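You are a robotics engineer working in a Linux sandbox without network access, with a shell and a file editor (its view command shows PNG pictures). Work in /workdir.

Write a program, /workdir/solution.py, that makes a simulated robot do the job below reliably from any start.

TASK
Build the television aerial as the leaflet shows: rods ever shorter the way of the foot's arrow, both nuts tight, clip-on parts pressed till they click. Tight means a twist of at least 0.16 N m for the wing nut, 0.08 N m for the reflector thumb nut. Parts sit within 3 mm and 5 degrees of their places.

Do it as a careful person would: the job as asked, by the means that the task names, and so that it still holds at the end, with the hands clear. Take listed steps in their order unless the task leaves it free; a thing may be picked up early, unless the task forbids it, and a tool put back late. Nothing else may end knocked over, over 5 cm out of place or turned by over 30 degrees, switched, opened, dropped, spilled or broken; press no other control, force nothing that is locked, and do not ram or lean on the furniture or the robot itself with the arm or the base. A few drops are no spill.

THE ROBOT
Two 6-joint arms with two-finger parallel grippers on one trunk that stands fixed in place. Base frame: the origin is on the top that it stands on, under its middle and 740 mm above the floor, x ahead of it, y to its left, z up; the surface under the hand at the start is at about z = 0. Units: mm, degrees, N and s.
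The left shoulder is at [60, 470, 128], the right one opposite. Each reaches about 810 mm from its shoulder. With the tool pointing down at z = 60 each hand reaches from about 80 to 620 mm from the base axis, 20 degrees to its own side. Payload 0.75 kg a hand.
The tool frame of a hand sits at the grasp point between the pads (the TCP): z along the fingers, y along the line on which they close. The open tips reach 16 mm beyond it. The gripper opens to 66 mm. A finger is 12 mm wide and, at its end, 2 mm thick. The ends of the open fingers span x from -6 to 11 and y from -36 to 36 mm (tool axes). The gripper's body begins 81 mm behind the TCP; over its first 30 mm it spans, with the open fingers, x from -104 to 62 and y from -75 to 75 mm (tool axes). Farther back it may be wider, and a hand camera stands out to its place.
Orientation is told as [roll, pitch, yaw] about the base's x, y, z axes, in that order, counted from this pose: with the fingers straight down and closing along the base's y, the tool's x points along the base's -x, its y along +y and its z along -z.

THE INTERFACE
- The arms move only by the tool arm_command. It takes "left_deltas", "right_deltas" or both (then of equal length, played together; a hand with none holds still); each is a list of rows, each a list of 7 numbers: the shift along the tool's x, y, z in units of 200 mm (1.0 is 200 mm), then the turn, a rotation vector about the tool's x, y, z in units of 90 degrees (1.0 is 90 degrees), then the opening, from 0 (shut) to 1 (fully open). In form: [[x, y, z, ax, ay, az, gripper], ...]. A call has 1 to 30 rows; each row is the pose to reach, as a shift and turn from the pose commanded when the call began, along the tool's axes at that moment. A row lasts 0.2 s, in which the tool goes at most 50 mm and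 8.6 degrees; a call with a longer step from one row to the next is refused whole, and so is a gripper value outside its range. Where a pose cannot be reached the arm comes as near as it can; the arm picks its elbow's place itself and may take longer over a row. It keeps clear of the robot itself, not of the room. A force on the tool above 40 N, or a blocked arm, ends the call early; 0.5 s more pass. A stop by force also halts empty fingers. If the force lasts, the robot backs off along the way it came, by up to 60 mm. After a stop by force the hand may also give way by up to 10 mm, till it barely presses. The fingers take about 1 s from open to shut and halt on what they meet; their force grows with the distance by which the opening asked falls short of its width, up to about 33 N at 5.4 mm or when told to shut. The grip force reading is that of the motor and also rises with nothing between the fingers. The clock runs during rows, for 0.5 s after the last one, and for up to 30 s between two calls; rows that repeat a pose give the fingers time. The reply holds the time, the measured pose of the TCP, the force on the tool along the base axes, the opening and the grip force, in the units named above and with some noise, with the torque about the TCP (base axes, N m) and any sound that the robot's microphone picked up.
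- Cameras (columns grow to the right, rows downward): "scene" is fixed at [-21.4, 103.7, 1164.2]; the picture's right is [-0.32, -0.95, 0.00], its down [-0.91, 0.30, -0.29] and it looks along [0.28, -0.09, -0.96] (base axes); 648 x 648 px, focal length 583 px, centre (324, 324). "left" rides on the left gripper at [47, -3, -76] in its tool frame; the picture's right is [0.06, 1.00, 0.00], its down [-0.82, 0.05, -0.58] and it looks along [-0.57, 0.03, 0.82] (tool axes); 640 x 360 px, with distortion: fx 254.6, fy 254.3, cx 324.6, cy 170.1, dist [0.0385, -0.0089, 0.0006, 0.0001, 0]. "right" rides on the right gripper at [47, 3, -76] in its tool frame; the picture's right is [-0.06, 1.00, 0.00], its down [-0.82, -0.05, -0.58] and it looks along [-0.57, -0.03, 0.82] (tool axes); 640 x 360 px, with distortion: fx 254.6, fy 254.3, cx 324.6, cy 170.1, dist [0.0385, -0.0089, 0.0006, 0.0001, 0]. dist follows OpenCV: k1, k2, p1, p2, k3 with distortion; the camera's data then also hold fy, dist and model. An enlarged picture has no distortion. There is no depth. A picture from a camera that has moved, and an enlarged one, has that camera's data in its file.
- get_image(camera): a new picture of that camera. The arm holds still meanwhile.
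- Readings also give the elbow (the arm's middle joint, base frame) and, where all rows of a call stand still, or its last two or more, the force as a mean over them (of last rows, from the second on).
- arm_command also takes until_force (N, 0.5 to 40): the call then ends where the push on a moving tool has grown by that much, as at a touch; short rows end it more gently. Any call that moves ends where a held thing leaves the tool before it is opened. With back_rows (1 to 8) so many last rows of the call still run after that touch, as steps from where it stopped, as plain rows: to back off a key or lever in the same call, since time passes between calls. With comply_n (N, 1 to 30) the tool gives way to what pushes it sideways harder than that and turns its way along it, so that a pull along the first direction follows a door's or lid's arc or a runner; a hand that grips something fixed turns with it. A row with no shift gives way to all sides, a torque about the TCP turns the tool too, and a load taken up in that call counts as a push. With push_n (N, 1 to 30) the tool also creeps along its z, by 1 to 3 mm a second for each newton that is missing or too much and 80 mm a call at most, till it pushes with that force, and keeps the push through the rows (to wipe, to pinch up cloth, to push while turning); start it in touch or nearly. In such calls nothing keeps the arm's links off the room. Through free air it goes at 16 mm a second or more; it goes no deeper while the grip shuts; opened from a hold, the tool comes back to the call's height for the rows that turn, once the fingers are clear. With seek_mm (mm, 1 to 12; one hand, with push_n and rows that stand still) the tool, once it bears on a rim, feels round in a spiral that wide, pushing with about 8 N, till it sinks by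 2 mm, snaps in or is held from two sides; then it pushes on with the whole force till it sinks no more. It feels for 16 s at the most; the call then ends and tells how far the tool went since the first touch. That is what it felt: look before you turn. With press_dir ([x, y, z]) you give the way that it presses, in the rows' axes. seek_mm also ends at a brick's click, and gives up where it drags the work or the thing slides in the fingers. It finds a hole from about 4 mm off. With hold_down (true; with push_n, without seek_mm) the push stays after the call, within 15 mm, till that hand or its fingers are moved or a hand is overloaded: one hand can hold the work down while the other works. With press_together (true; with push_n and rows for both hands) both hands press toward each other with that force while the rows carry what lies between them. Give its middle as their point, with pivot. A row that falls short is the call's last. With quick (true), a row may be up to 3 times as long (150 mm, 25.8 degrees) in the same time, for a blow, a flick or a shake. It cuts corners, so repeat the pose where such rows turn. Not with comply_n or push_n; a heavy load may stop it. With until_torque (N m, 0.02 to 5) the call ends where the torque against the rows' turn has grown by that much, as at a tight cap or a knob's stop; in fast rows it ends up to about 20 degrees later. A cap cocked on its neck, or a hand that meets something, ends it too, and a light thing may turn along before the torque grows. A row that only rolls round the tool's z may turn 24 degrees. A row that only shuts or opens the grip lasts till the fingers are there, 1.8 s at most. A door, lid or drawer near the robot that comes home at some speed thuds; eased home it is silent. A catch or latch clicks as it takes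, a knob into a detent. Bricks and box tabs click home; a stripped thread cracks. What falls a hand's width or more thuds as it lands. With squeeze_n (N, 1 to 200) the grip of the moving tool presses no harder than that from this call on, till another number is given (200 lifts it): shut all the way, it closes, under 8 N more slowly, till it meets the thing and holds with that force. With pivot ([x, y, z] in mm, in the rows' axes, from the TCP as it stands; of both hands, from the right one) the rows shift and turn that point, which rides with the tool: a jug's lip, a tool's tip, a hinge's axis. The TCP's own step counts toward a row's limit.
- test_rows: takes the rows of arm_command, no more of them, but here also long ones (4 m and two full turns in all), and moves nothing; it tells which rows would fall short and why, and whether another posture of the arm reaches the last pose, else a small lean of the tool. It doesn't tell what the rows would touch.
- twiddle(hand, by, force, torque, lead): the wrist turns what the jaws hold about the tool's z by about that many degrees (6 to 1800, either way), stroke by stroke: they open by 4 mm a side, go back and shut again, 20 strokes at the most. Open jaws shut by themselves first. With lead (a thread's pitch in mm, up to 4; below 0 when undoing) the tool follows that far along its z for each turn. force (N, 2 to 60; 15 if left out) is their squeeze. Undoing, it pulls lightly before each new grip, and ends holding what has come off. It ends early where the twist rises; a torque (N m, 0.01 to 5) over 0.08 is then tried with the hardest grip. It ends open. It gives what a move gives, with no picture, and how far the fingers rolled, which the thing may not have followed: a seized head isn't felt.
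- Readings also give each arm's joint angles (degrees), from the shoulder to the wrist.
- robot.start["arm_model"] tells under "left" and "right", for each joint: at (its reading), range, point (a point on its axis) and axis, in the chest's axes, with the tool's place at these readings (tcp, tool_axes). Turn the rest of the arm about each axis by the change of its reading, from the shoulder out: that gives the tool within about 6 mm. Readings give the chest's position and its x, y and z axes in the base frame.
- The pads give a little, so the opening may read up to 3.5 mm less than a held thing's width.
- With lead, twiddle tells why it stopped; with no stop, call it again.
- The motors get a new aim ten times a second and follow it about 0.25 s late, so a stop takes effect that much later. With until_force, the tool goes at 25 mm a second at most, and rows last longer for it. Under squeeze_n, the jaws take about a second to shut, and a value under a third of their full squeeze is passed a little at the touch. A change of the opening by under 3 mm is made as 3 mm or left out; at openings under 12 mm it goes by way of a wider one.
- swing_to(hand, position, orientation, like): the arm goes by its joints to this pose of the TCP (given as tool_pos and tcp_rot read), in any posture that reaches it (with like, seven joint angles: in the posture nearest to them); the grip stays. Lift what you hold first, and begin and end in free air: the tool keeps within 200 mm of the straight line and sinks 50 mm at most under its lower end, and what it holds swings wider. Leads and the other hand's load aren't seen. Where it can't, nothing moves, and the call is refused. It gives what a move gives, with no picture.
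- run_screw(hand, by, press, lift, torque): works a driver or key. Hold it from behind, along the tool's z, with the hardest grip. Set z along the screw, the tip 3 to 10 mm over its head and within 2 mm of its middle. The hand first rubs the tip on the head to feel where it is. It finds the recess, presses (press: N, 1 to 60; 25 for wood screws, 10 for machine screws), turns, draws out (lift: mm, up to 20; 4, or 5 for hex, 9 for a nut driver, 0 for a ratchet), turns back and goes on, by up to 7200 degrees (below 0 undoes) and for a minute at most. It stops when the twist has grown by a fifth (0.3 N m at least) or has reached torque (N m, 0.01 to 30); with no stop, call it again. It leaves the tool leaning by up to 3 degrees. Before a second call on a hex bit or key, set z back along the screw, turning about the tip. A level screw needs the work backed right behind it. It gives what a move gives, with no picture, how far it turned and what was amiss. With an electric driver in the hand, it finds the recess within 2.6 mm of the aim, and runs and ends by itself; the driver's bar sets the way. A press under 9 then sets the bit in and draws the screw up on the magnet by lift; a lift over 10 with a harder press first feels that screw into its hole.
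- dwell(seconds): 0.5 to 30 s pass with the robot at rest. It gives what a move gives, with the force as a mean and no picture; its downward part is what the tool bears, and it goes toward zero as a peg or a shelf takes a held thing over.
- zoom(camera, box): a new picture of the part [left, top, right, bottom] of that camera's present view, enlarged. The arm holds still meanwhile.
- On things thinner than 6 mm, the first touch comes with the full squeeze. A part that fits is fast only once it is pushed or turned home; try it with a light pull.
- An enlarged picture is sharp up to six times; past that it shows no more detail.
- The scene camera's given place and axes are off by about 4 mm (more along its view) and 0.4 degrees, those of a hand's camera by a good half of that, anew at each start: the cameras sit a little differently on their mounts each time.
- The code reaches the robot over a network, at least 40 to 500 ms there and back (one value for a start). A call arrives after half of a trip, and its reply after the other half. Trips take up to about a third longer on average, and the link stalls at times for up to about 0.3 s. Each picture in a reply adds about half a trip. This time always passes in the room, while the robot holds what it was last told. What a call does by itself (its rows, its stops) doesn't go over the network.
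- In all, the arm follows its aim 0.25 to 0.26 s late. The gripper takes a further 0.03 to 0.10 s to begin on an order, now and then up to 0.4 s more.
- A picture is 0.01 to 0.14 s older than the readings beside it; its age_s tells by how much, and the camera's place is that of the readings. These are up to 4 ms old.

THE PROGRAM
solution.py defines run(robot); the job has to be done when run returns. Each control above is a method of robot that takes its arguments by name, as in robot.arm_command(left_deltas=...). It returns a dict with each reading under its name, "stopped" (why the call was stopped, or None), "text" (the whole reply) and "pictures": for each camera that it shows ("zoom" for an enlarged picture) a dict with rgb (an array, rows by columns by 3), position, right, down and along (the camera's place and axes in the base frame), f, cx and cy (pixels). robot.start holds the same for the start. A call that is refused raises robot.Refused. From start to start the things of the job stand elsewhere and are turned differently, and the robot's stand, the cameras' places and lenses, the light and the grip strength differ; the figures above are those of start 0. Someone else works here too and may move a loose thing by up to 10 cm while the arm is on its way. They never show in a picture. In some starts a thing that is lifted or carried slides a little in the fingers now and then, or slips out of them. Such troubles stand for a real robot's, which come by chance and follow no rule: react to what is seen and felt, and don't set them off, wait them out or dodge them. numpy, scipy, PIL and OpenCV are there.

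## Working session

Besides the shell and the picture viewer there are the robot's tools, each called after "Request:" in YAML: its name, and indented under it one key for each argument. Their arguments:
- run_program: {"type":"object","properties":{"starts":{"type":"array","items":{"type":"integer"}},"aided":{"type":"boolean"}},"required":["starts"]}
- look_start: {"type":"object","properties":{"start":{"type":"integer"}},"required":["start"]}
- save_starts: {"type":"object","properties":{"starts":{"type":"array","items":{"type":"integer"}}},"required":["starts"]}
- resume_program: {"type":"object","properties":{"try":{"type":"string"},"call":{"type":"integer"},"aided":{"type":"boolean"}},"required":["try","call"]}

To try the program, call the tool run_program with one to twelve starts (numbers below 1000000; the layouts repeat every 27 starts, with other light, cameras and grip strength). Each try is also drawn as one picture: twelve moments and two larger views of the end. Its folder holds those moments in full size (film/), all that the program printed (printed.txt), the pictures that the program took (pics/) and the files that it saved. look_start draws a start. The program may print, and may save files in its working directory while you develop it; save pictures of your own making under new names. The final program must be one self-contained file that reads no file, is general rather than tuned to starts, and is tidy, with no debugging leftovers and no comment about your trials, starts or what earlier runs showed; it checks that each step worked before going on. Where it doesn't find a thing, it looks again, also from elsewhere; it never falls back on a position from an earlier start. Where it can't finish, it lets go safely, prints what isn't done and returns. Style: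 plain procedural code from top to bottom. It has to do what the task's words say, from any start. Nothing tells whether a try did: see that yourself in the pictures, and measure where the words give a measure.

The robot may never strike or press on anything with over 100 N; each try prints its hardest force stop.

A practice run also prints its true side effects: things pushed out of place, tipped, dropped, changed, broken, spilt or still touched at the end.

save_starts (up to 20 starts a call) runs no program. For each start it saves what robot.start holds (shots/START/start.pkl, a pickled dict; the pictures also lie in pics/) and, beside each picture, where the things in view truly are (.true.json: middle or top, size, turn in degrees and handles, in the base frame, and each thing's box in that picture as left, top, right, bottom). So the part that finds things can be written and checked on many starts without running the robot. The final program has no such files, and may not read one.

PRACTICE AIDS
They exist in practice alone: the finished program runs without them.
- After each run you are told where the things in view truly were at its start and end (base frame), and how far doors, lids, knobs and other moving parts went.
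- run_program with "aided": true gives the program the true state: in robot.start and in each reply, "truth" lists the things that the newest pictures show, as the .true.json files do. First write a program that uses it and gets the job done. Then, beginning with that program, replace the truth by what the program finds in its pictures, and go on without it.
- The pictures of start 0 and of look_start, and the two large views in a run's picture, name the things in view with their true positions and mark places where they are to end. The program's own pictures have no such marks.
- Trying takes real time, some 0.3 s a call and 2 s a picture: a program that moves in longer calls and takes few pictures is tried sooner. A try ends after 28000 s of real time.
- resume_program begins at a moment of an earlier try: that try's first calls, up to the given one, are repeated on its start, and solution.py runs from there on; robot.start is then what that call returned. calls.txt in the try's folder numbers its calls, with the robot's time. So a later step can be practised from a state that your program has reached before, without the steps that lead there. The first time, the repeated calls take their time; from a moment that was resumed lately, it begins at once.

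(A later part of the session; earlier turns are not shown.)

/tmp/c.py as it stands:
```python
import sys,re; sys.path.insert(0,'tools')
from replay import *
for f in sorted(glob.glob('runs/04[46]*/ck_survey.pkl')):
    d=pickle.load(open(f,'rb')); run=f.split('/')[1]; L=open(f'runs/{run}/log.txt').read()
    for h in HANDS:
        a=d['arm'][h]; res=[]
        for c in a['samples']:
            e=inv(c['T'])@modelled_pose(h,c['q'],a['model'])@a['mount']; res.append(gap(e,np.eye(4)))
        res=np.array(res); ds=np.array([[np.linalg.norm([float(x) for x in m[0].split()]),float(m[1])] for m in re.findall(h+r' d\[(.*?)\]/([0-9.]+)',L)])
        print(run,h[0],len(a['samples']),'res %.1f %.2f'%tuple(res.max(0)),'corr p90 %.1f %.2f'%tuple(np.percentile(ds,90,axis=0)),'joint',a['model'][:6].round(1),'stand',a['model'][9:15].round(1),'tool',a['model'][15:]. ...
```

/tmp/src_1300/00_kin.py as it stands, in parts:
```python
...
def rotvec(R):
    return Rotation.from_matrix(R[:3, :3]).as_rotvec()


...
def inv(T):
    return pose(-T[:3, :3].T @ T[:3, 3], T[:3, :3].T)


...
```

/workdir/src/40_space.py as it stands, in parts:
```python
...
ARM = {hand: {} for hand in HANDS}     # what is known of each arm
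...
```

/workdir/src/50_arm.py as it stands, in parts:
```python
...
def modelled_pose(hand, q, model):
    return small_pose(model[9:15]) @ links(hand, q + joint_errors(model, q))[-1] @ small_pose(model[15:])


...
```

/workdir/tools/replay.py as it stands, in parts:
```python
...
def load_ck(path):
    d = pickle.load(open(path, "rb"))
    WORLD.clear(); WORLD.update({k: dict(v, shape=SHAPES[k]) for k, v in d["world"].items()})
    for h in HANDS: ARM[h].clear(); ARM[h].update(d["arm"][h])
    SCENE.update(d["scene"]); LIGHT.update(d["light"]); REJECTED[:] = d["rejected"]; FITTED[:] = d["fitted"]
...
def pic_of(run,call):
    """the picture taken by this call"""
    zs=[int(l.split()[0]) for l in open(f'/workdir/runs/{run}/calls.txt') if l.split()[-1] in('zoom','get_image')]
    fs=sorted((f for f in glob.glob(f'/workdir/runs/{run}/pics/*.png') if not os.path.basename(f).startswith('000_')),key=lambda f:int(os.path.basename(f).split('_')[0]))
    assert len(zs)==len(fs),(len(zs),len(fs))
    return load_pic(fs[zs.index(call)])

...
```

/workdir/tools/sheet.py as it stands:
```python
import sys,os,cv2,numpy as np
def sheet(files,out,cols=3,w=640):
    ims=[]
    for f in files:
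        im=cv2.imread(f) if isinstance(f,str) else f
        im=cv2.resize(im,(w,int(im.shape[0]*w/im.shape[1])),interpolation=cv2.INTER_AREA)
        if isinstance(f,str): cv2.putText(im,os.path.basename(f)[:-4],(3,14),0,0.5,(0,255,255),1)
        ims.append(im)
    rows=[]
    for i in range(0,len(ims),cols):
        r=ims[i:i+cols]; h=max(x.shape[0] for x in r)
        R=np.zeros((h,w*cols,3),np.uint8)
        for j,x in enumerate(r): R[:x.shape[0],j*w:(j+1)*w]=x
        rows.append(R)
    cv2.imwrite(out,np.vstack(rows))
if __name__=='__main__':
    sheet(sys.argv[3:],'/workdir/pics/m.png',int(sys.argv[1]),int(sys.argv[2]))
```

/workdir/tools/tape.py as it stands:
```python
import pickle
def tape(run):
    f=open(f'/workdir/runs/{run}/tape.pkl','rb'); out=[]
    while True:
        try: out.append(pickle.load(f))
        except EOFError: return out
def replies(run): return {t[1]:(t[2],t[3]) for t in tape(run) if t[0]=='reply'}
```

```bash
cd /workdir; python /tmp/c.py | cut -c1-230; head -30 runs/046_start59/log.txt | cut -c1-200; head -70 runs/046_start59/calls.txt | awk '{printf "%s:%s ", $1, $NF}'; cat tools/dev.py
```

```text
044_start30 l 5 res 2.9 0.57 corr p90 2.0 0.50 joint [ 0.6  0.   0.  -0.9 -3.2  2.9] stand [-6.5 -3.9 -0.4  0.1 -0.   0. ] tool [ 0.4  0.1 -0.8 -0.1  0.  -0. ]
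044_start30 r 5 res 2.5 0.30 corr p90 2.5 0.37 joint [-1.  -0.6  0.2  2.3  1.6 -1.1] stand [ 6.  -5.7  0.6 -0.1  0.1  0. ] tool [ 0.7 -1.1  1.2  0.1 -0.1 -0. ]
044_start32 l 5 res 1.2 0.30 corr p90 1.9 0.31 joint [-0.3  0.4 -0.4  0.9  3.7 -1.9] stand [ 5.6 -1.3  0.4  0.  -0.1 -0. ] tool [ 0.4 -0.4 -0.3 -0.1 -0.   0. ]
044_start32 r 5 res 1.9 0.45 corr p90 1.9 0.43 joint [-0.2 -0.2  0.3  1.  -3.  -0.3] stand [-14.5  -3.4  -0.2  -0.1   0.1  -0.1] tool [ 0.5  0.2 -1.2  0.2  0.  -0. ]
044_start36 l 5 res 1.1 0.25 corr p90 1.9 0.59 joint [-1.4 -0.  -0.2  4.4 -4.3  3.2] stand [-18.9  -2.    0.1  -0.1  -0.    0.2] tool [ 0.1  0.1 -0.7  0.   0.1 -0. ]
044_start36 r 5 res 0.9 0.17 corr p90 1.7 0.40 joint [ 1.   0.2  0.1 -2.1 -0.   3.4] stand [ 1.2 -4.6  0.3 -0.2 -0.2  0. ] tool [ 0.3 -0.1 -0.7  0.2 -0.1  0. ]
044_start38 l 5 res 17.7 3.44 corr p90 3.6 0.60 joint [-0.3  1.2 -1.5  1.8  0.7 -1.9] stand [ 2.4  5.8  0.6 -0.   0.  -0. ] tool [ 1.5 -1.9 -1.3  0.  -0.   0. ]
044_start38 r 5 res 0.7 0.13 corr p90 2.4 0.50 joint [ 0.4 -0.   0.3 -0.9  2.   2.9] stand [12.8 -2.6  0.4 -0.1  0.1  0.1] tool [ 0.3  0.1 -0.9  0.2 -0.1  0. ]
044_start42 l 5 res 1.2 0.36 corr p90 2.2 0.60 joint [ 1.  -0.5  0.5 -3.6 -0.   1. ] stand [ 1.4 -7.3 -0.2  0.3  0.1 -0. ] tool [ 0.7  0.2 -0.1 -0.1 -0.2 -0. ]
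044_start42 r 5 res 0.9 0.16 corr p90 1.5 0.30 joint [ 0.2  0.1 -0.3  0.5 -0.3 -1.3] stand [ 2.6 -5.6 -0.3 -0.1  0.   0. ] tool [ 0.4  0.1 -0.4  0.3  0.  -0. ]
044_start43 l 4 res 5.2 0.87 corr p90 3.6 0.50 joint [ 0.2 -1.1  0.8  0.2 -1.1 -0.9] stand [ 1.2 -1.9 -1.2  0.1  0.1 -0. ] tool [ 0.3  0.7  0.5 -0.2  0.   0. ]
044_start43 r 5 res 1.3 0.37 corr p90 2.1 0.50 joint [-1.4 -0.5  0.7  4.   0.1  1.7] stand [ 4.2 -3.6  0.4 -0.2  0.3  0. ] tool [ 0.8 -0.  -2.6 -0.   0.1  0. ]
044_start54 l 5 res 1.5 0.25 corr p90 1.6 0.40 joint [ 0.5 -0.4  0.1 -2.4  0.5  0.1] stand [-1.   1.8  0.1  0.1  0.3  0. ] tool [ 0.8 -0.8  0.6 -0.2 -0.1 -0. ]
044_start54 r 5 res 2.3 0.50 corr p90 2.0 0.40 joint [-0.6 -0.7  0.1  2.1 -2.   2.2] stand [-7.1  1.3  0.5 -0.3  0.5 -0.1] tool [ 0.9  0.8  0.8  0.1 -0.1  0. ]
044_start58 l 5 res 0.7 0.22 corr p90 1.7 0.40 joint [-0.4 -0.7 -0.1  2.4  2.1  3.2] stand [ 8.3  3.9  0.1 -0.1  0.3 -0.1] tool [ 0.9 -0.1 -0.8 -0.1 -0.  -0. ]
044_start58 r 5 res 1.8 0.33 corr p90 2.0 0.60 joint [-1.1 -0.3 -0.1  3.  -2.1 -1.5] stand [-8.  -0.4 -0.6 -0.1  0.1 -0.1] tool [ 0.4 -0.1 -1.4  0.4 -0.1 -0. ]
044_start60 l 5 res 1.2 0.33 corr p90 2.1 0.34 joint [ 0.5 -0.1 -0.1 -1.4 -0.3 -1.5] stand [-0.2 -6.5  0.3  0.1  0.2 -0. ] tool [ 0.4  0.2 -0.7 -0.1 -0.1  0. ]
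044_start60 r 5 res 1.2 0.16 corr p90 1.6 0.40 joint [-0.2  0.2 -0.1  0.8  1.3  0.6] stand [ 5.1 -7.2  0.1  0.   0.   0. ] tool [ 0.6  0.1 -0.8  0.2 -0.1  0. ]
044_start67 l 5 res 3.5 0.67 corr p90 1.8 0.40 joint [-0.3  0.2 -0.1  0.3  1.7  0.5] stand [ 9.2  0.2 -0.5  0.1 -0.  -0.1] tool [ 0.8 -1.   0.1 -0.1 -0.1 -0. ]
044_start67 r 5 res 1.6 0.40 corr p90 1.5 0.30 joint [-0.7 -0.3  0.   2.1 -1.8 -0. ] stand [-1.  -2.9 -0.2 -0.   0.1 -0. ] tool [ 0.8 -0.4 -0.8  0.1 -0.1 -0. ]
044_start71 l 5 res 1.6 0.26 corr p90 2.4 0.50 joint [ 0.6  0.3  0.1 -1.6  0.7 -1.3] stand [ 4.1  2.9  0.   0.1 -0.3 -0. ] tool [ 0.4  0.1  0.5 -0.1  0.1  0. ]
044_start71 r 5 res 3.4 0.54 corr p90 2.6 0.50 joint [-1.1  0.5 -0.   3.4  3.6 -0.6] stand [12.8 -0.3  0.9 -0.   0.1  0.1] tool [ 0.6  1.8 -2.5  0.3 -0.2 -0. ]
046_start28 l 5 res 1.4 0.19 corr p90 1.8 0.40 joint [-0.6 -0.4 -0.1  2.6  0.6 -2.6] stand [ 3.4  4.  -0.4  0.1  0.2 -0. ] tool [ 0.3 -0.2 -0.5 -0.1 -0.   0. ]
046_start28 r 5 res 1.3 0.20 corr p90 1.6 0.30 joint [ 0.   0.1  0.2 -0.3 -2.5 -0.1] stand [-7.9  2.   0.  -0.   0.1 -0.1] tool [ 0.6  0.1 -2.1  0.1 -0.  -0. ]
046_start29 l 5 res 2.2 0.32 corr p90 2.9 0.60 joint [-0.2  0.4  0.1  0.2  1.2 -2.2] stand [ 4.   6.4  0.6  0.1  0.1 -0. ] tool [ 1.5 -0.4 -2.  -0.2 -0.1  0. ]
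046_start29 r 5 res 1.8 0.50 corr p90 2.4 0.50 joint [-0.7 -0.5 -0.2  3.1  1.6  1.4] stand [ 4.8  2.8 -0.5 -0.   0.2  0. ] tool [ 0.6 -0.5  0.2 -0.   0.   0. ]
046_start34 l 5 res 2.4 0.40 corr p90 1.5 0.30 joint [-0.2 -0.3  0.   1.6 -2.  -3.2] stand [ 1.9 -4.9 -0.7  0.   0.2 -0. ] tool [ 0.2 -0.5 -0.4 -0.2 -0.   0. ]
046_start34 r 5 res 1.5 0.30 corr p90 1.3 0.50 joint [-0.5 -0.3  0.1  0.9  0.8  1. ] stand [ 7.2 -7.3 -0.8 -0.1  0.1  0. ] tool [ 0.6  0.2  0.1  0.3 -0.   0. ]
046_start35 l 5 res 0.5 0.12 corr p90 1.5 0.31 joint [ 0.1 -0.3  0.2  0.1  0.8 -1.6] stand [ 6.7  1.9 -0.3  0.   0.  -0.1] tool [ 0.3 -0.6 -0.3 -0.3 -0.1  0. ]
046_start35 r 5 res 2.0 0.35 corr p90 1.5 0.30 joint [ 0.1  0.3 -0.  -0.5 -1.9  0.4] stand [-4.7  2.3  0.2 -0.  -0.  -0. ] tool [ 0.7  0.  -1.9  0.1 -0.1  0. ]
046_start37 l 5 res 1.3 0.19 corr p90 1.9 0.49 joint [ 0.3  0.1  0.8 -0.6  1.6 -4.2] stand [ 6.9  0.6  0.1  0.1 -0.1 -0.1] tool [ 0.7 -0.8 -2.2  0.  -0.   0. ]
046_start37 r 5 res 0.8 0.12 corr p90 2.0 0.40 joint [-0.1 -0.3 -0.1  0.7  0.6 -0.2] stand [-1.9 -2.  -0.1 -0.1  0.1 -0. ] tool [ 0.5  0.1 -0.1  0.2  0.1 -0. ]
046_start39 l 5 res 1.6 0.25 corr p90 2.0 0.60 joint [ 1.2 -0.3  0.6 -4.2 -4.6 -7.8] stand [-14.2  -3.3  -0.4   0.3   0.2   0.1] tool [-0.   0.  -0.9  0.  -0.1  0. ]
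046_start39 r 5 res 1.2 0.23 corr p90 1.8 0.45 joint [ 0.2 -0.2 -0.   0.7  2.4 -0.6] stand [10.1 -2.  -0.1 -0.1 -0.   0.1] tool [ 0.7  0.3 -0.3  0.2  0.1 -0. ]
046_start41 l 5 res 2.7 0.65 corr p90 1.5 0.40 joint [ 0.5 -0.1  0.1 -0.4 -0.5 -1.4] stand [ 3.1 -0.6  0.4  0.1  0.2 -0. ] tool [ 0.6  0.1 -0.   0.  -0.   0. ]
046_start41 r 5 res 4.9 1.23 corr p90 1.8 0.40 joint [-2.3 -0.6 -0.1  6.5 -0.2  3.4] stand [-2.1 -7.2  0.1  0.1  0.3 -0.1] tool [0.5 0.7 0.  0.  0.1 0. ]
046_start45 l 5 res 0.8 0.24 corr p90 1.8 0.40 joint [-0.7 -0.3 -0.1  3.5 -2.2 -4.4] stand [-0.4  5.4  0.3 -0.1  0.1  0. ] tool [ 0.3 -0.1 -0.3 -0.1  0.   0. ]
046_start45 r 5 res 0.8 0.13 corr p90 2.3 0.40 joint [-0.7  0.3 -0.3  0.5 -0.5 -1.8] stand [-0.9  3.1 -0.2  0.   0.1 -0. ] tool [ 0.2  0.9 -1.5  0.  -0.1 -0. ]
046_start46 l 5 res 2.0 0.21 corr p90 1.7 0.40 joint [-0.6 -0.1  0.4  0.7  0.5  0.2] stand [ 2.6  8.4 -0.2 -0.  -0.1 -0. ] tool [ 0.7 -0.9 -0.5 -0.2 -0.  -0. ]
046_start46 r 5 res 4.3 0.94 corr p90 2.7 0.53 joint [-0.6 -0.3  0.4  4.1  2.3 -2.7] stand [14.2  4.9  0.1 -0.   0.   0.1] tool [ 1.1 -0.3 -1.3  0.  -0.2 -0. ]
046_start59 l 4 res 11.3 2.26 corr p90 6.9 1.56 joint [-1.   1.9 -2.  -0.1  4.1 -2.7] stand [ 8.9  2.1 -1.2  0.   0.  -0.1] tool [ 9.7 -0.7  0.2  0.7 -0.5  0. ]
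046_start59 r 5 res 3.1 0.54 corr p90 3.0 0.60 joint [-0.6  0.1 -0.3  0.6 -2.9 -0.2] stand [-11.6   5.5   0.2  -0.2   0.   -0.1] tool [ 0.1  0.6  0.4  0.2  0.1 -0. ]
046_start63 l 5 res 1.2 0.26 corr p90 1.7 0.50 joint [-1.1  0.1 -0.1  4.4 -4.3  3.3] stand [-13.8   6.2   0.2  -0.2  -0.1   0.1] tool [ 0.4 -0.  -1.  -0.2  0.1 -0. ]
046_start63 r 5 res 1.1 0.26 corr p90 1.9 0.50 joint [ 0.7  0.4 -0.2 -2.   0.3  3.3] stand [ 0.6  3.5 -0.  -0.1 -0.3  0. ] tool [ 0.3 -0.6 -0.1  0.   0.   0. ]
046_start98 l 5 res 1.2 0.25 corr p90 2.1 0.50 joint [ 0.7  0.3  0.2 -1.6  0.7 -1.3] stand [ 3.6  5.4  0.6  0.1 -0.2 -0. ] tool [ 1.5 -0.4  0.4 -0.1  0.   0. ]
046_start98 r 5 res 1.8 0.19 corr p90 2.3 0.60 joint [-1.1 -0.1  0.3  3.2  3.4 -0.5] stand [ 9.9  3.9 -0.4 -0.   0.1  0.1] tool [ 1.4  0.3 -4.   0.  -0.1 -0. ]
[54] > search dipole
[63]   NOWHERE go_and_look right
[71]   NOWHERE go_and_look right
[79]   NOWHERE go_and_look left
[101] > search reflector
[115]   NOWHERE go_and_look right
[123]   NOWHERE go_and_look right
[131]   NOWHERE go_and_look left
[157] > search thumb nut
[171]   NOWHERE go_and_look right
[179]   NOWHERE go_and_look right
[187]   NOWHERE go_and_look left
[199] > search cap
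[212]   NOWHERE go_and_look right
[220]   NOWHERE go_and_look right
[228]   NOWHERE go_and_look left
[273] checkpoint survey
[273] > do_step mast 0
[274] > inspect mast
[280]   observe Q0.86  left d[ 3.81 -1.25  0.65]/1.8 mast:0.86x1428 moved [0.08 8.67 1.09]/4.6
[280]   recognise mast {'score': 1.03, 'support': 0.79, 'colour': 0.62, 'shown': 1.0} off [ 11.  175.7]
[280]   observe Q0.86  left d[ 1.58  2.9  -2.84]/0.5 mast:0.86x1431 moved [ 1.26  2.21 -0.52]/0.9
[280] < inspect True
[281] > plan mast True
[282] < plan leg(left w20/32 at [226. 311.  18.] lean 40 up 0.0 out 40 q38 -> left w20/32 at [368. -65.  22.] lean 50 up 1.0 out 1 q21 last True)
[282] > pick_up mast left w20/32 at [226. 311.  18.] lean 40 up 0.0 out 40 q38
[287]   observe Q0.87  left d[ 0.45  4.47 -3.55]/0.5 mast:0.87x1500 moved [6.28 3.69 0.69]/2.6
[289]   settle 1 calls, miss [-0.26  0.97 -2.25] 0.7 bias [ 0.01  0.05  0.09  0.01 -0.13 -0.02] F [-0.3 -0.7 -0.5]
[295]   settle 6 calls, miss [ 0.1   0.3  -1.92] 0.4 bias [ 0.01  0.05  0.09  0.01 -0.13 -0.02] F [ 0.5 -2.1 -0.6]
[299]   observe Q0.85  left d[-1.9  -0.39  0.51]/0.9 mast:0.85x245 
1:swing_to 2:arm_command 3:swing_to 4:arm_command 5:zoom 6:zoom 7:zoom 8:zoom 9:zoom 10:swing_to 11:arm_command 12:zoom 13:zoom 14:swing_to 15:arm_command 16:zoom 17:zoom 18:swing_to 19:arm_command 20:zoom 21:zoom 22:swing_to 23:arm_command 24:zoom 25:zoom 26:swing_to 27:arm_command 28:zoom 29:zoom 30:swing_to 31:arm_command 32:swing_to 33:arm_command 34:zoom 35:zoom 36:swing_to 37:arm_command 38:zoom 39:zoom 40:swing_to 41:arm_command 42:zoom 43:zoom 44:swing_to 45:arm_command 46:zoom 47:zoom 48:swing_to 49:arm_command 50:zoom 51:zoom 52:swing_to 53:arm_command 54:arm_command 55:zoom 56:zoom 57:zoom 58:zoom 59:zoom 60:test_rows 61:swing_to 62:arm_command 63:zoom 64:test_rows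 65:swing_to 66:arm_command 67:zoom 68:test_rows 69:swing_to 70:arm_command import sys,os,json,pickle,glob,time
sys.path.insert(0,'/workdir/tools')
from sheet import sheet
DIMS=json.load(open('/workdir/dims.json')) if os.path.exists('/workdir/dims.json') else {}
USED={}
def P(name,v):
    v=DIMS.get(name,v); USED[name]=v; return v
for _f in sorted(glob.glob('/workdir/src/*.py')): exec(compile(open(_f).read(),_f,'exec'))
np.set_printoptions(precision=2,suppress=True,linewidth=200)
def draw(view,bodies,others=(),gamma=0.7,most=1500):
    im=(255*(np.clip(view['image'][...,::-1],0,255)/255.)**gamma).astype(np.uint8).copy()
    for b in bodies:
        i,px,n,d=outline(view,b,list(bodies)+list(others),most)
        for u,v in np.round(px).astype(int): im[v,u]=(255,0,255)
    return im
```

```bash
cd /workdir; cat > /tmp/s.py <<'E'
import sys; sys.path.insert(0,'tools')
from replay import *
run='046_start59'
load_ck(f'runs/{run}/ck_survey.pkl')
ims=[]
for c,call in zip([None]*5,(12,16,20,24,28)):
    p=pic_of(run,call); ims.append(cv2.resize(p['rgb'][...,::-1],(640,360)))
ims.append(cv2.resize(cv2.imread(f'runs/{run}/pics/000_scene.png')[100:470],(640,360)))
cv2.imwrite('pics/m.png',np.vstack([np.hstack(ims[i:i+2]) for i in (0,2,4)]))
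a=ARM['left']
for c in a['samples']:
    e=inv(c['T'])@modelled_pose('left',c['q'],a['model'])@a['mount']; print(c['q'],c['T'][:3,3],e[:3,3],np.degrees(rotvec(e)),np.sqrt(np.diag(c['doubt']))*[1,1,1,57,57,57])
print(a['mount'], ARM['right']['mount'])
E
python /tmp/s.py; ls runs/046_start59/pics | head -5; cat src/70_find*
```

```text
[57.35 18.94 76.87  0.57 76.5  -6.43] [301.87 133.42 231.59] [-1.51 -1.58  5.52] [-0.07  0.22  0.15] [0.51 0.35 0.21 0.05 0.07 0.05]
[48.46 16.8  77.72 -2.87 94.98 38.65] [295.03 170.2  247.31] [ 3.87 10.56 -1.03] [ 1.98 -1.09  0.04] [0.74 0.64 0.28 0.12 0.14 0.06]
[ 62.55   9.36  95.61   9.21 101.75  86.64] [166.93 133.82 235.79] [-0.64 -0.55  1.21] [-0.11  0.35 -0.15] [1.23 0.89 0.6  0.17 0.24 0.14]
[73.34  9.58 86.38  1.45 88.24 11.26] [158.89 139.8  259.47] [ 0.34  1.08 -1.23] [-0.14 -0.06  0.03] [0.62 0.6  0.41 0.08 0.12 0.06]
[[  0.06  -0.82  -0.57  46.05]
 [  1.     0.05   0.03  -3.84]
 [  0.    -0.57   0.82 -73.35]
 [  0.     0.     0.     1.  ]] [[ -0.06  -0.82  -0.57  45.95]
 [  1.    -0.05  -0.03   2.47]
 [ -0.    -0.57   0.82 -74.02]
 [  0.     0.     0.     1.  ]]
000_left.json
000_left.png
000_right.json
000_right.png
000_scene.json


# ---------------------------------------------------------------- finding things whose place is not known
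# A colour is a range of log(red / green), log(blue / green) and log brightness, in the light that makes the mat MAT.

MAT = np.array([-0.33, -0.14, 0.0], np.float32)
COLOURS = {"metal": ((-0.15, 0.05), (-0.12, 0.05), (-0.25, 2)), "grey": ((-0.08, 0.02), (-0.04, 0.04), (-0.15, 0.9)),
           "white": ((-0.08, 0.05), (-0.1, 0.03), (0.2, 2)), "black": ((-0.12, 0.05), (-0.06, 0.06), (-3, -0.35)),
           "dark": ((-0.1, 0.05), (-0.05, 0.08), (-3, -0.1)), "red": ((0.6, 2), (-0.25, 0.05), (-0.8, 0.4)),
           "orange": ((0.33, 0.8), (-1.1, -0.43), (-0.5, 0.5)), "yellow": ((-0.03, 0.2), (-2, -0.68), (-0.35, 0.7)),
           "green": ((-1.1, -0.5), (-0.8, -0.35), (-0.7, 0.3)), "blue": ((-0.7, -0.25), (0.38, 0.9), (-0.7, 0.3)),
           "brass": ((-0.15, 0.3), (-1.1, -0.56), (-0.9, 0.8)), "board": ((-0.5, -0.28), (-0.55, -0.3), (-0.8, -0.17)),
           "mat": ((-0.4, -0.26), (-0.18, -0.1), (-0.35, 0.3)), "wood": ((0.05, 0.25), (-0.42, -0.22), (-0.5, 0.4)),
           "mixed": ((-0.5, 0.7), (-1, 0.1), (-2, 0.3))}
LABELS = {colour: i + 1 for i, colour in enumerate(COLOURS)}
LIGHT = {}   # camera -> how it shows the mat

UPRIGHT, UPTURNED, ON_SIDE, ON_END = np.eye(3), rot(EX, 180), rot(EX, 90), rot(EY, 90)
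# For each part, in the order of the search: the colour and the point to look for, and the ways in which it may lie,
# each with the turn about the vertical after which it looks the same again.
LOOKS = {"foot": ("black", (0, 0, 30), [(rot(EZ, yaw), 90) for yaw in (0, 90, 180, 270)]),
         "dipole": ("black", (0, 0, 12), [(UPRIGHT, 180), (UPTURNED, 180), (ON_END, 360)]),
         "reflector": ("black", (-15, 0, 0), [(UPRIGHT, 360), (ON_END.T, 360), (rot(EY, 115), 360)]),
         "lid": ("grey", (0, 0, 0), [(UPRIGHT, 180), (UPTURNED, 180)]),
         "boom": ("metal", (0, 0, -7.5), [(UPRIGHT, 180)]),
         "mast": ("metal", (0, 0, 50), [(ON_SIDE, 360), (UPRIGHT, 180), (rot(EY, 77), 360)]),
         **{colour: (colour, (0, 0, 2), [(UPRIGHT, 180), (ON_END, 360), (rot(EY, 120), 360), (UPTURNED, 180)]) for colour in RODS},
         "balun": ("board", (0, 0, 2), [(UPRIGHT, 180), (rot(EX, 120), 360), (rot(EY, 116), 360)]),
         "clamp": ("metal", (0, 0, 0), [(UPRIGHT, 180), (UPTURNED, 180), (ON_SIDE, 360), (ON_END, 360)]),
         "wing nut": ("metal", (0, 0, 7), [(ON_SIDE, 360), (UPRIGHT, 180), (UPTURNED, 180), (rot(EX, 124), 360)]),
         "thumb nut": ("brass", (0, 0, 8), [(UPRIGHT, 1), (UPTURNED, 1), (ON_SIDE, 360)]),
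         "cap": ("red", (0, 0, 8), [(UPRIGHT, 1), (UPTURNED, 1), (ON_SIDE, 360)])}
PLATES = ("mat", "dark", "wood")   # colours of faces on which things may lie


def tints(image):
    red, green, blue = np.moveaxis(np.log(image + 12), -1, 0)
    return np.stack([red - green, blue - green, np.log(image.mean(-1) + 12)], -1)


def likeness(tint, colour):
    low, high = np.array(COLOURS[colour], np.float32).T
    beyond = np.maximum(np.maximum(low - tint, tint - high), 0) / np.array([0.07, 0.07, 0.18], np.float32)
    return 1 / (1 + np.sum(beyond * beyond, -1)) ** 1.5


def in_front(corners):
    """The corners of what is left of a convex solid when all that is not well in front of the camera is cut off."""
    front, behind = corners[corners[:, 2] >= 20, None], corners[corners[:, 2] < 20]
    cuts = front + (behind - front) * (front[..., 2:] - 20) / (front - behind)[..., 2:]
    return np.vstack([front[:, 0], cuts.reshape(-1, 3)])


def paint(view, bodies, skip=()):
    """A picture of the bodies in which each pixel holds the label of its colour."""
    canvas, back = np.zeros(view["size"][::-1], np.uint8), inv(view["camera"]["T"])
    for body in bodies:
        for solid in sorted(body["shape"]["solids"], key=lambda s: -s["size"]):
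            corners = in_front(apply(back @ body["T"], solid["corners"]))
            if len(corners) and solid["colour"] not in skip:
                hull = cv2.convexHull(np.int32(16 * np.clip(project(view, corners), -3e4, 3e4)))
                cv2.fillConvexPoly(canvas, hull, LABELS[solid["colour"]], shift=4)
    return canvas


def light_of(view):
    """How the view shows the mat; where too little of it is in sight, as that camera last did."""
    name, tint = view["camera"].get("hand", "scene"), tints(view["image"][::5, ::5])
    if "board" in WORLD:
        mat = paint(view, [*WORLD.values(), *blind(view)])[::5, ::5] == LABELS["mat"]
        if mat.sum() > 400:
            LIGHT[name] = np.median(tint[mat], 0)
    green = tint[..., 0] + tint[..., 1]
    return LIGHT.get(name, np.median(tint[green <= np.percentile(green, 20)], 0))


def free_pixels(level, known):
    return level["clear"] & (cv2.dilate(paint(level, known, PLATES), np.ones((3, 3))) == 0)


def level_view(view, low, high, scale, known=()):
    """The view as from the same eye looking straight down, of the bench from low to high at scale pixels a mm."""
    eye, down = view["camera"]["T"][:3, 3], UPTURNED
    out = {"camera": {"T": pose(eye, down)}, "f": scale * (eye[2] - 12), "faint": view["faint"], "scale": scale,
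           "centre": scale * np.array([eye[0] - low[0], high[1] - eye[1]]),
           "size": np.int32(scale * np.subtract(high, low)[:2])}
    lenses = [np.array([[v["f"], 0, v["centre"][0]], [0, v["f"], v["centre"][1]], [0, 0, 1]]) for v in (view, out)]
    warp, size = lenses[1] @ down.T @ view["camera"]["T"][:3, :3] @ np.linalg.inv(lenses[0]), out["size"].tolist()
    if "light" not in view:
        view["light"] = light_of(view)
        view["clear"] = cv2.erode(np.uint8((paint(view, blind(view)) == 0) & view["image"].any(2)), np.ones((9, 9)))
    out["image"] = cv2.warpPerspective(view["image"], warp, size, borderMode=cv2.BORDER_REPLICATE)
    out["clear"] = cv2.warpPerspective(view["clear"], warp, size) > 0
    out["free"] = free_pixels(out, known)
    out["tint"] = tints(out["image"]) - view["light"] + MAT
    coarse = cv2.resize(np.uint8(np.clip(128 + 80 * out["tint"], 0, 255)), None, fx=0.33 / scale, fy=0.33 / scale)
    ground = (np.float32(cv2.resize(cv2.medianBlur(coarse, 27), size)) - 128) / 80
    out["odd"] = np.minimum(np.linalg.norm((out["tint"] - ground) * np.float32([5, 5, 3]), axis=2), 1)
    return out


def support_height(points):
    """The height of the bench, a board or the foot's plate under each of the points."""
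    height = np.zeros(len(points))
    for name in ("board", "tray", "foot"):
        if name in WORLD:
            plate = WORLD[name]["shape"]["solids"][0]["corners"].max(0)
            inside = np.all(np.abs(apply(inv(WORLD[name]["T"]), points)[:, :2]) < plate[:2], 1)
            height[inside] = WORLD[name]["T"][2, 3] + plate[2]
    return height


def laid_down(T, shape, eye, reach=np.inf):
    """The pose moved along the line of sight till the shape, or so much of it round its middle, rests on what is under it."""
    points = apply(T, shape["probes"][np.linalg.norm(shape["probes"] - shape["centre"], axis=1) < reach])
    ray = eye - apply(T, shape["centre"])
    ground = support_height(points)
    rise = np.max(ground - points[:, 2]) if np.mean(ground > ground.min()) > 0.25 else ground.min() - points[:, 2].min()
    return shifted(T, ray / ray[2] * rise)


def slide(level, shape, T, reach, near=None):
    """Slides the shape over the level view by up to reach mm; gives the best score and pose.

    With near (a pixel), only what lies round that counts."""
    body, reach = body_at(T, shape), int(reach * level["scale"])
    if ("maps", id(shape)) not in level:
        wanted = {solid["colour"] for solid in shape["solids"]}
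        colours = [np.where(level["free"], likeness(level["tint"], c), np.float32(0.25)) if c in wanted else None for c in COLOURS]
        level["maps", id(shape)] = np.where(level["free"], edge_maps(level, 1), np.float32(0.25)), colours
    edges, colours = level["maps", id(shape)]
    _, pixels, normals, _ = outline(level, body, most=150 if near is None else 500, border=-reach)
    labels = paint(dict(level, f=level["f"] / 2, centre=level["centre"] / 2, size=level["size"] // 2), [body])
    inside = cv2.findNonZero(labels)
    inside = np.zeros((0, 2), int) if inside is None else inside.reshape(-1, 2)
    if near is not None:
        keep = np.flatnonzero(np.linalg.norm(pixels - near, axis=1) < 36 * level["scale"])
        pixels, normals = pixels[keep[::1 + len(keep) // 70]], normals[keep[::1 + len(keep) // 70]]
        inside = inside[np.linalg.norm(2 * inside - near, axis=1) < 36 * level["scale"]]
    if len(pixels) < 8 or not len(inside):
        return 0, T
    found = labels[inside[:, 1], inside[:, 0]]
    groups = [inside[found == label] for label in np.unique(found)]
    inside = np.vstack([g[np.linspace(0, len(g) - 1, 6 + 30 * len(g) // len(inside)).astype(int)] for g in groups])
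    scores = (0.6 * slide_scores(edges, directions(normals), pixels, reach, level["size"])
              + 0.4 * slide_scores(colours, labels[inside[:, 1], inside[:, 0]] - 1, 2 * inside, reach, level["size"]))
    v, u = np.unravel_index(np.argmax(scores), scores.shape)
    mm = (level["camera"]["T"][2, 3] - middle(body)[2]) / level["f"]
    return scores[v, u], shifted(T, mm * np.array([u - reach, reach - v, 0]))


def best_slide(level, shape, poses, reach, near=None):
    return max((slide(level, shape, T, reach, near) for T in poses), key=lambda result: result[0])


def turns_about(T, point, angles):
    return [pose(point, rot(EZ, angle)) @ pose(-point) @ T for angle in angles]


def whole_boom(level, T):
    """From a pose that lies somewhere along the boom, the one that has both ends right."""
    for _ in range(2):
        T = best_slide(level, SHAPES["boom"], [T @ pose(EX * x) for x in range(-200, 201, 20)], 11)[1]
        score, T = best_slide(level, SHAPES["boom"], turns_about(T, T[:3, 3], np.arange(-3, 4) * 0.4), 4)
    return score, T


def guesses(view, name, spot, known, reach=10):
    """The likeliest poses, with scores, of the part whose marked point shows near this spot of the bench."""
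    _, anchor, rests = LOOKS[name]
    shape, eye = SHAPES[name], view["camera"]["T"][:3, 3]
    large, half = shape["radius"] > 40, (2 if name == "boom" else 1.2) * shape["radius"] + reach + 35
    level = level_view(view, spot - half, spot + half, 1.0 if large else 1.5, known)
    near, found = project(level, apply(inv(level["camera"]["T"]), spot)) if large else None, []
    for rest, period in rests:
        starts = turns_about(pose(spot - rest @ anchor, rest), spot, range(0, period, 15))
        tries = [slide(level, shape, laid_down(T, shape, eye), reach, near) for T in starts]
        scores = np.array([score for score, _ in tries])
        peaks = np.flatnonzero((scores >= np.roll(scores, 1)) & (scores >= np.roll(scores, -1)) & (scores > 0.36))
        for score, T in (tries[i] for i in peaks[np.argsort(-scores[peaks])][:2]):
            for step in (4, 1.3) if large else (5,):
                score, T = best_slide(level, shape, turns_about(T, apply(T, anchor), np.arange(-2, 3) * step), 5)
            found.append((score, T))
    if name == "boom" and found:
        return [whole_boom(level, max(found, key=lambda f: f[0])[1])]
    if name == "mast":
        found = [best_slide(level, shape, [T @ pose(EZ * z) for z in (-30, -15, 0, 15, 30)], 8) if T[2, 2] < 0.5 else (score, T)
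                 for score, T in found + [(0, T @ pose(EZ * 100, UPTURNED)) for _, T in found]]
    return found


def seeds(level, name, count):
    """The spots of the bench that stand out most in the colour and size of the part, and by how much."""
    colour, scale = LOOKS[name][0], level["scale"]
    size = np.linalg.norm(np.ptp(np.vstack([s["corners"] for s in SHAPES[name]["solids"] if s["colour"] == colour]), axis=0))
    like = cv2.GaussianBlur(likeness(level["tint"], colour) * level["odd"] * level["free"], (0, 0), 2 * scale)
    _, patches, boxes, centres = cv2.connectedComponentsWithStats(np.uint8(like > 0.25))
    fitting = np.exp(-0.4 * np.abs(np.log(np.hypot(boxes[:, 2], boxes[:, 3]) / (scale * size)))) * (np.arange(len(boxes)) > 0)
    strength = cv2.GaussianBlur(like, (0, 0), 4.5 * scale) * np.float32(fitting)[patches]
    rows, columns = np.nonzero(patches)
    strength[rows, columns] *= 1 - 0.3 * np.tanh(np.hypot(*((columns, rows) - centres[patches[rows, columns]].T)) / (scale * size))
    strength[paint(level, [WORLD[n] for n in ("tray", "foot") if n in WORLD and n != name]) > 0] *= 0.4
    out = []
    while len(out) < count and strength.max() > 0.05:
        v, u = np.unravel_index(np.argmax(strength), strength.shape)
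        out.append((strength[v, u], level["camera"]["T"][:3, 3] * [1, 1, 0] + [*((u, v) - level["centre"]) * [1, -1] / scale, 12]))
        strength[patches == patches[v, u]] *= 0.6
        cv2.circle(strength, (int(u), int(v)), int(22 * scale), 0, -1)
    return out


def rest_tie(body):
    """A loose part lies on what is under it, about as flat as it does now; at a board's edge that is less sure."""
    up, points = np.abs(body["T"][2, :3]), apply(body["T"], body["shape"]["probes"])
    edge = np.ptp(support_height(points + 4 * np.sign(points - middle(body)))) > 1
    return tie(None, body, 6 - (2 if edge else 5) * up ** 8, 12 if edge else 4 + 6 * up)


def best_views(views, body, known):
    """The views, one a camera and three at most, that show the body best."""
    if len(views) == 1:
        return views
    worth, chosen = [], {}
    for view in views:
        local = apply(inv(view["camera"]["T"]), middle(body))
        off = np.abs(project(view, local) - view["size"] / 2) - view["size"] / 2
        near = local[2] > 20 and off.max() * local[2] < body["shape"]["radius"] * view["f"]
        points = apply(body["T"], body["shape"]["probes"][::1 + len(body["shape"]["probes"]) // 40])
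        pixels = project(view, apply(inv(view["camera"]["T"]), points))
        inside = points[np.all((pixels > 0) & (pixels < view["size"]), 1) & near]
        shown = in_sight(view["camera"]["T"][:3, 3], inside, [*known, *blind(view)]).sum() if len(inside) else 0
        worth.append(shown / len(points) * min(view["f"] / np.linalg.norm(local), 3))
    for i in np.argsort(worth)[::-1]:
        if worth[i] > 0.5 * max(worth):
            chosen.setdefault(id(views[i]["camera"]), views[i])
    return list(chosen.values())[:3]


def best_twin(views, body, known):
    """The boom either way round, on any face and slid along itself: the pose whose ends, pegs and stud the views bear out."""
    shape, slides, options = body["shape"], np.arange(-30, 30.1, 0.5), []
    for yaw, roll in itertools.product((0, 180), (0, 90, 180, 270)):
        T, evidence = body["T"] @ pose(-7.5 * EZ, rot(EZ, yaw) @ rot(EX, roll)) @ pose(7.5 * EZ), np.zeros(len(slides))
        for view in views:
            index, _, normals, _ = outline(view, body_at(T, shape), known, 4000, border=-40)
            across = np.abs(shape["along"][index, 0]) < 0.7
            pixels = project(view, apply(inv(view["camera"]["T"]) @ T, shape["points"][index[across]] + slides[:, None, None] * EX))
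            sides = [np.clip(np.round(pixels + s * normals[across]), 0, view["size"] - 1).astype(int) for s in (-1.5, 1.5)]
            a, b = (view["image"][side[..., 1], side[..., 0]] for side in sides)
            contrast = np.linalg.norm(a - b, axis=2) / (1.5 * (a + b).mean(2) + 90)
            strength = contrast ** 2 / (contrast ** 2 + (2 * view["faint"]) ** 2)
            evidence += (strength * np.all((pixels > 2) & (pixels < view["size"] - 3), 2)).sum(1)
        options.append((evidence.max() - np.median(evidence), T @ pose(slides[np.argmax(evidence)] * EX)))
    return max(options, key=lambda option: option[0])[1]


def colour_score(view, name, body, known):
    """How well the colours in and round the body's outline agree with it, and which share of it is in sight."""
    low = middle(body) - 1.3 * body["shape"]["radius"] - 35
    level = level_view(view, low, 2 * middle(body) - low, 1.0 if body["shape"]["radius"] > 40 else 1.5, known)
    labels, own = paint(level, [body]), LOOKS[name][0]
    likes = {colour: likeness(level["tint"][where], colour) for colour, label in LABELS.items()
             if (where := (labels == label) & level["free"]).any()}
    if own not in likes:
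        return 0.0, 0.0
    ring = (cv2.dilate(labels, np.ones((11, 11))) > 0) & (cv2.dilate(labels, np.ones((5, 5))) == 0) & level["free"]
    spill = np.sum(likeness(level["tint"][ring], own) * level["odd"][ring]) / (1 + ring.sum())
    return (likes[own].mean() + np.concatenate([*likes.values()]).mean()) / 2 - spill, level["free"][labels > 0].mean()


def wrong_end(view, body):
    """Whether the end of the cap that faces the camera is the other one, as told by the dark of its bore."""
    T = inv(view["camera"]["T"]) @ body["T"]
    facing = unit(T[:3, 3]) @ T[:3, 2]
    rings = [apply(T, circle((0, 0, 0 if facing > 0 else 17), EZ, diameter, 12)) for diameter in (5, 13)]
    pixels = [np.clip(project(view, ring), 0, view["size"] - 1).astype(int) for ring in rings]
    inner, outer = (view["image"][at[:, 1], at[:, 0]].mean() for at in pixels)
    return abs(facing) > 0.5 and (inner < 0.85 * outer) != (facing > 0)


def judge(views, name, T, known):
    """The part fitted to the views from this pose on, with how well its edges and colours agree with them."""
    body, eye = body_at(T, SHAPES[name], edges=0.0, colour=0.0, shown=0.0, seen=0, support=0.0), views[0]["camera"]["T"][:3, 3]
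    body["T"] = laid_down(T, body["shape"], eye)
    views = best_views(views, body, known)
    if not views:
        return body
    fit(views, [body], [body], [rest_tie(body)], known, search=5 * (len(views) > 1), rounds=(9, 6))
    if name == "boom":
        body["T"] = best_twin(views, body, known)
    _, matches = fit(views, [body], [body], [rest_tie(body)], known, rounds=(4, 3), most=1500)
    if len(views) == 1:
        body["T"] = laid_down(body["T"], body["shape"], eye)
    if body["seen"] > 25:
        colours, shares = np.array([colour_score(view, name, body, known) for view in views]).T
        body.update(edges=min(np.concatenate([m["weight"] for m in matches]).mean(), body["support"] + 0.05), shown=shares.max(),
                    colour=np.average(colours, weights=shares + 1e-6))
        body["edges"] -= 0.15 * (name == "cap" and wrong_end(views[0], body))
    return body


def recognise(views, name, spots, known, reach=10, also=()):
    """The best fit of the part near any of the spots, each of which goes with a view; or None."""
    found = sorted((g for view, spot in spots for g in guesses(view, name, spot, known, reach)), key=lambda g: -g[0])
    poses = [*also] + [T for score, T in found[:6] if score > max(0.4, found[0][0] - 0.15)]
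    bodies = [judge(views, name, T, known) for T in poses]
    if name == "reflector" and bodies:   # its post and bars look the same with the channel on the other side
        bodies.append(judge(views, name, max(bodies, key=lambda body: body["edges"])["T"] @ pose(-68 * EX, rot(EZ, 180)), known))
    for body in bodies:
        rivals = max(b["seen"] for b in bodies if np.linalg.norm(middle(b) - middle(body)) < 20 + 0.5 * b["shape"]["radius"])
        body["score"] = body["edges"] + 0.5 * body["colour"]
        body["rank"] = body["score"] + 0.2 * body["shown"] - 0.6 * (body["edges"] - 0.3) * (1 - body["seen"] / max(rivals, 1))
    return max(bodies, key=lambda body: body["rank"], default=None)


def find_fixtures(view):
    """Finds the kit's board, the tray of leads and the leaflet, and corrects the fixed camera's pose by the board."""
    level = level_view(view, (-150, -1150), (850, 900), 0.4)
    score, T = best_slide(level, SHAPES["board"], [pose((340, 0, 0), rot(EZ, yaw)) for yaw in range(-100, -79, 2)], 330)
    board = WORLD["board"] = body_at(T, SHAPES["board"])
    fit([view], [board], [board, SCENE], [tie(None, SCENE, 5, 0.5), tie(None, board, (9, 9, 0.01), (0.01, 0.01, 2))],
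        rounds=(14, 8, 4), most=600)
    if board["matched"] < 0.4:
        raise Trouble("the kit's board is not in sight")
    del view["light"]
    whole = dict(make_view(SCENE["picture"], SCENE), blind=RIG["arms at start"])
    level = level_view(whole, (-150, -1150), (1250, 900), 0.4)
    for name, places in (("tray", [(580, 0, 0)]), ("leaflet", [(x, 185, 0) for x in range(-160, 161, 40)])):
        T = best_slide(level, SHAPES[name], [board["T"] @ pose(place) for place in places], 30)[1]
        body = WORLD[name] = body_at(T, SHAPES[name])
        fit([view, whole], [body], [body], [tie(None, body, (20, 20, 0.01), (0.01, 0.01, 3))], search=15)
```

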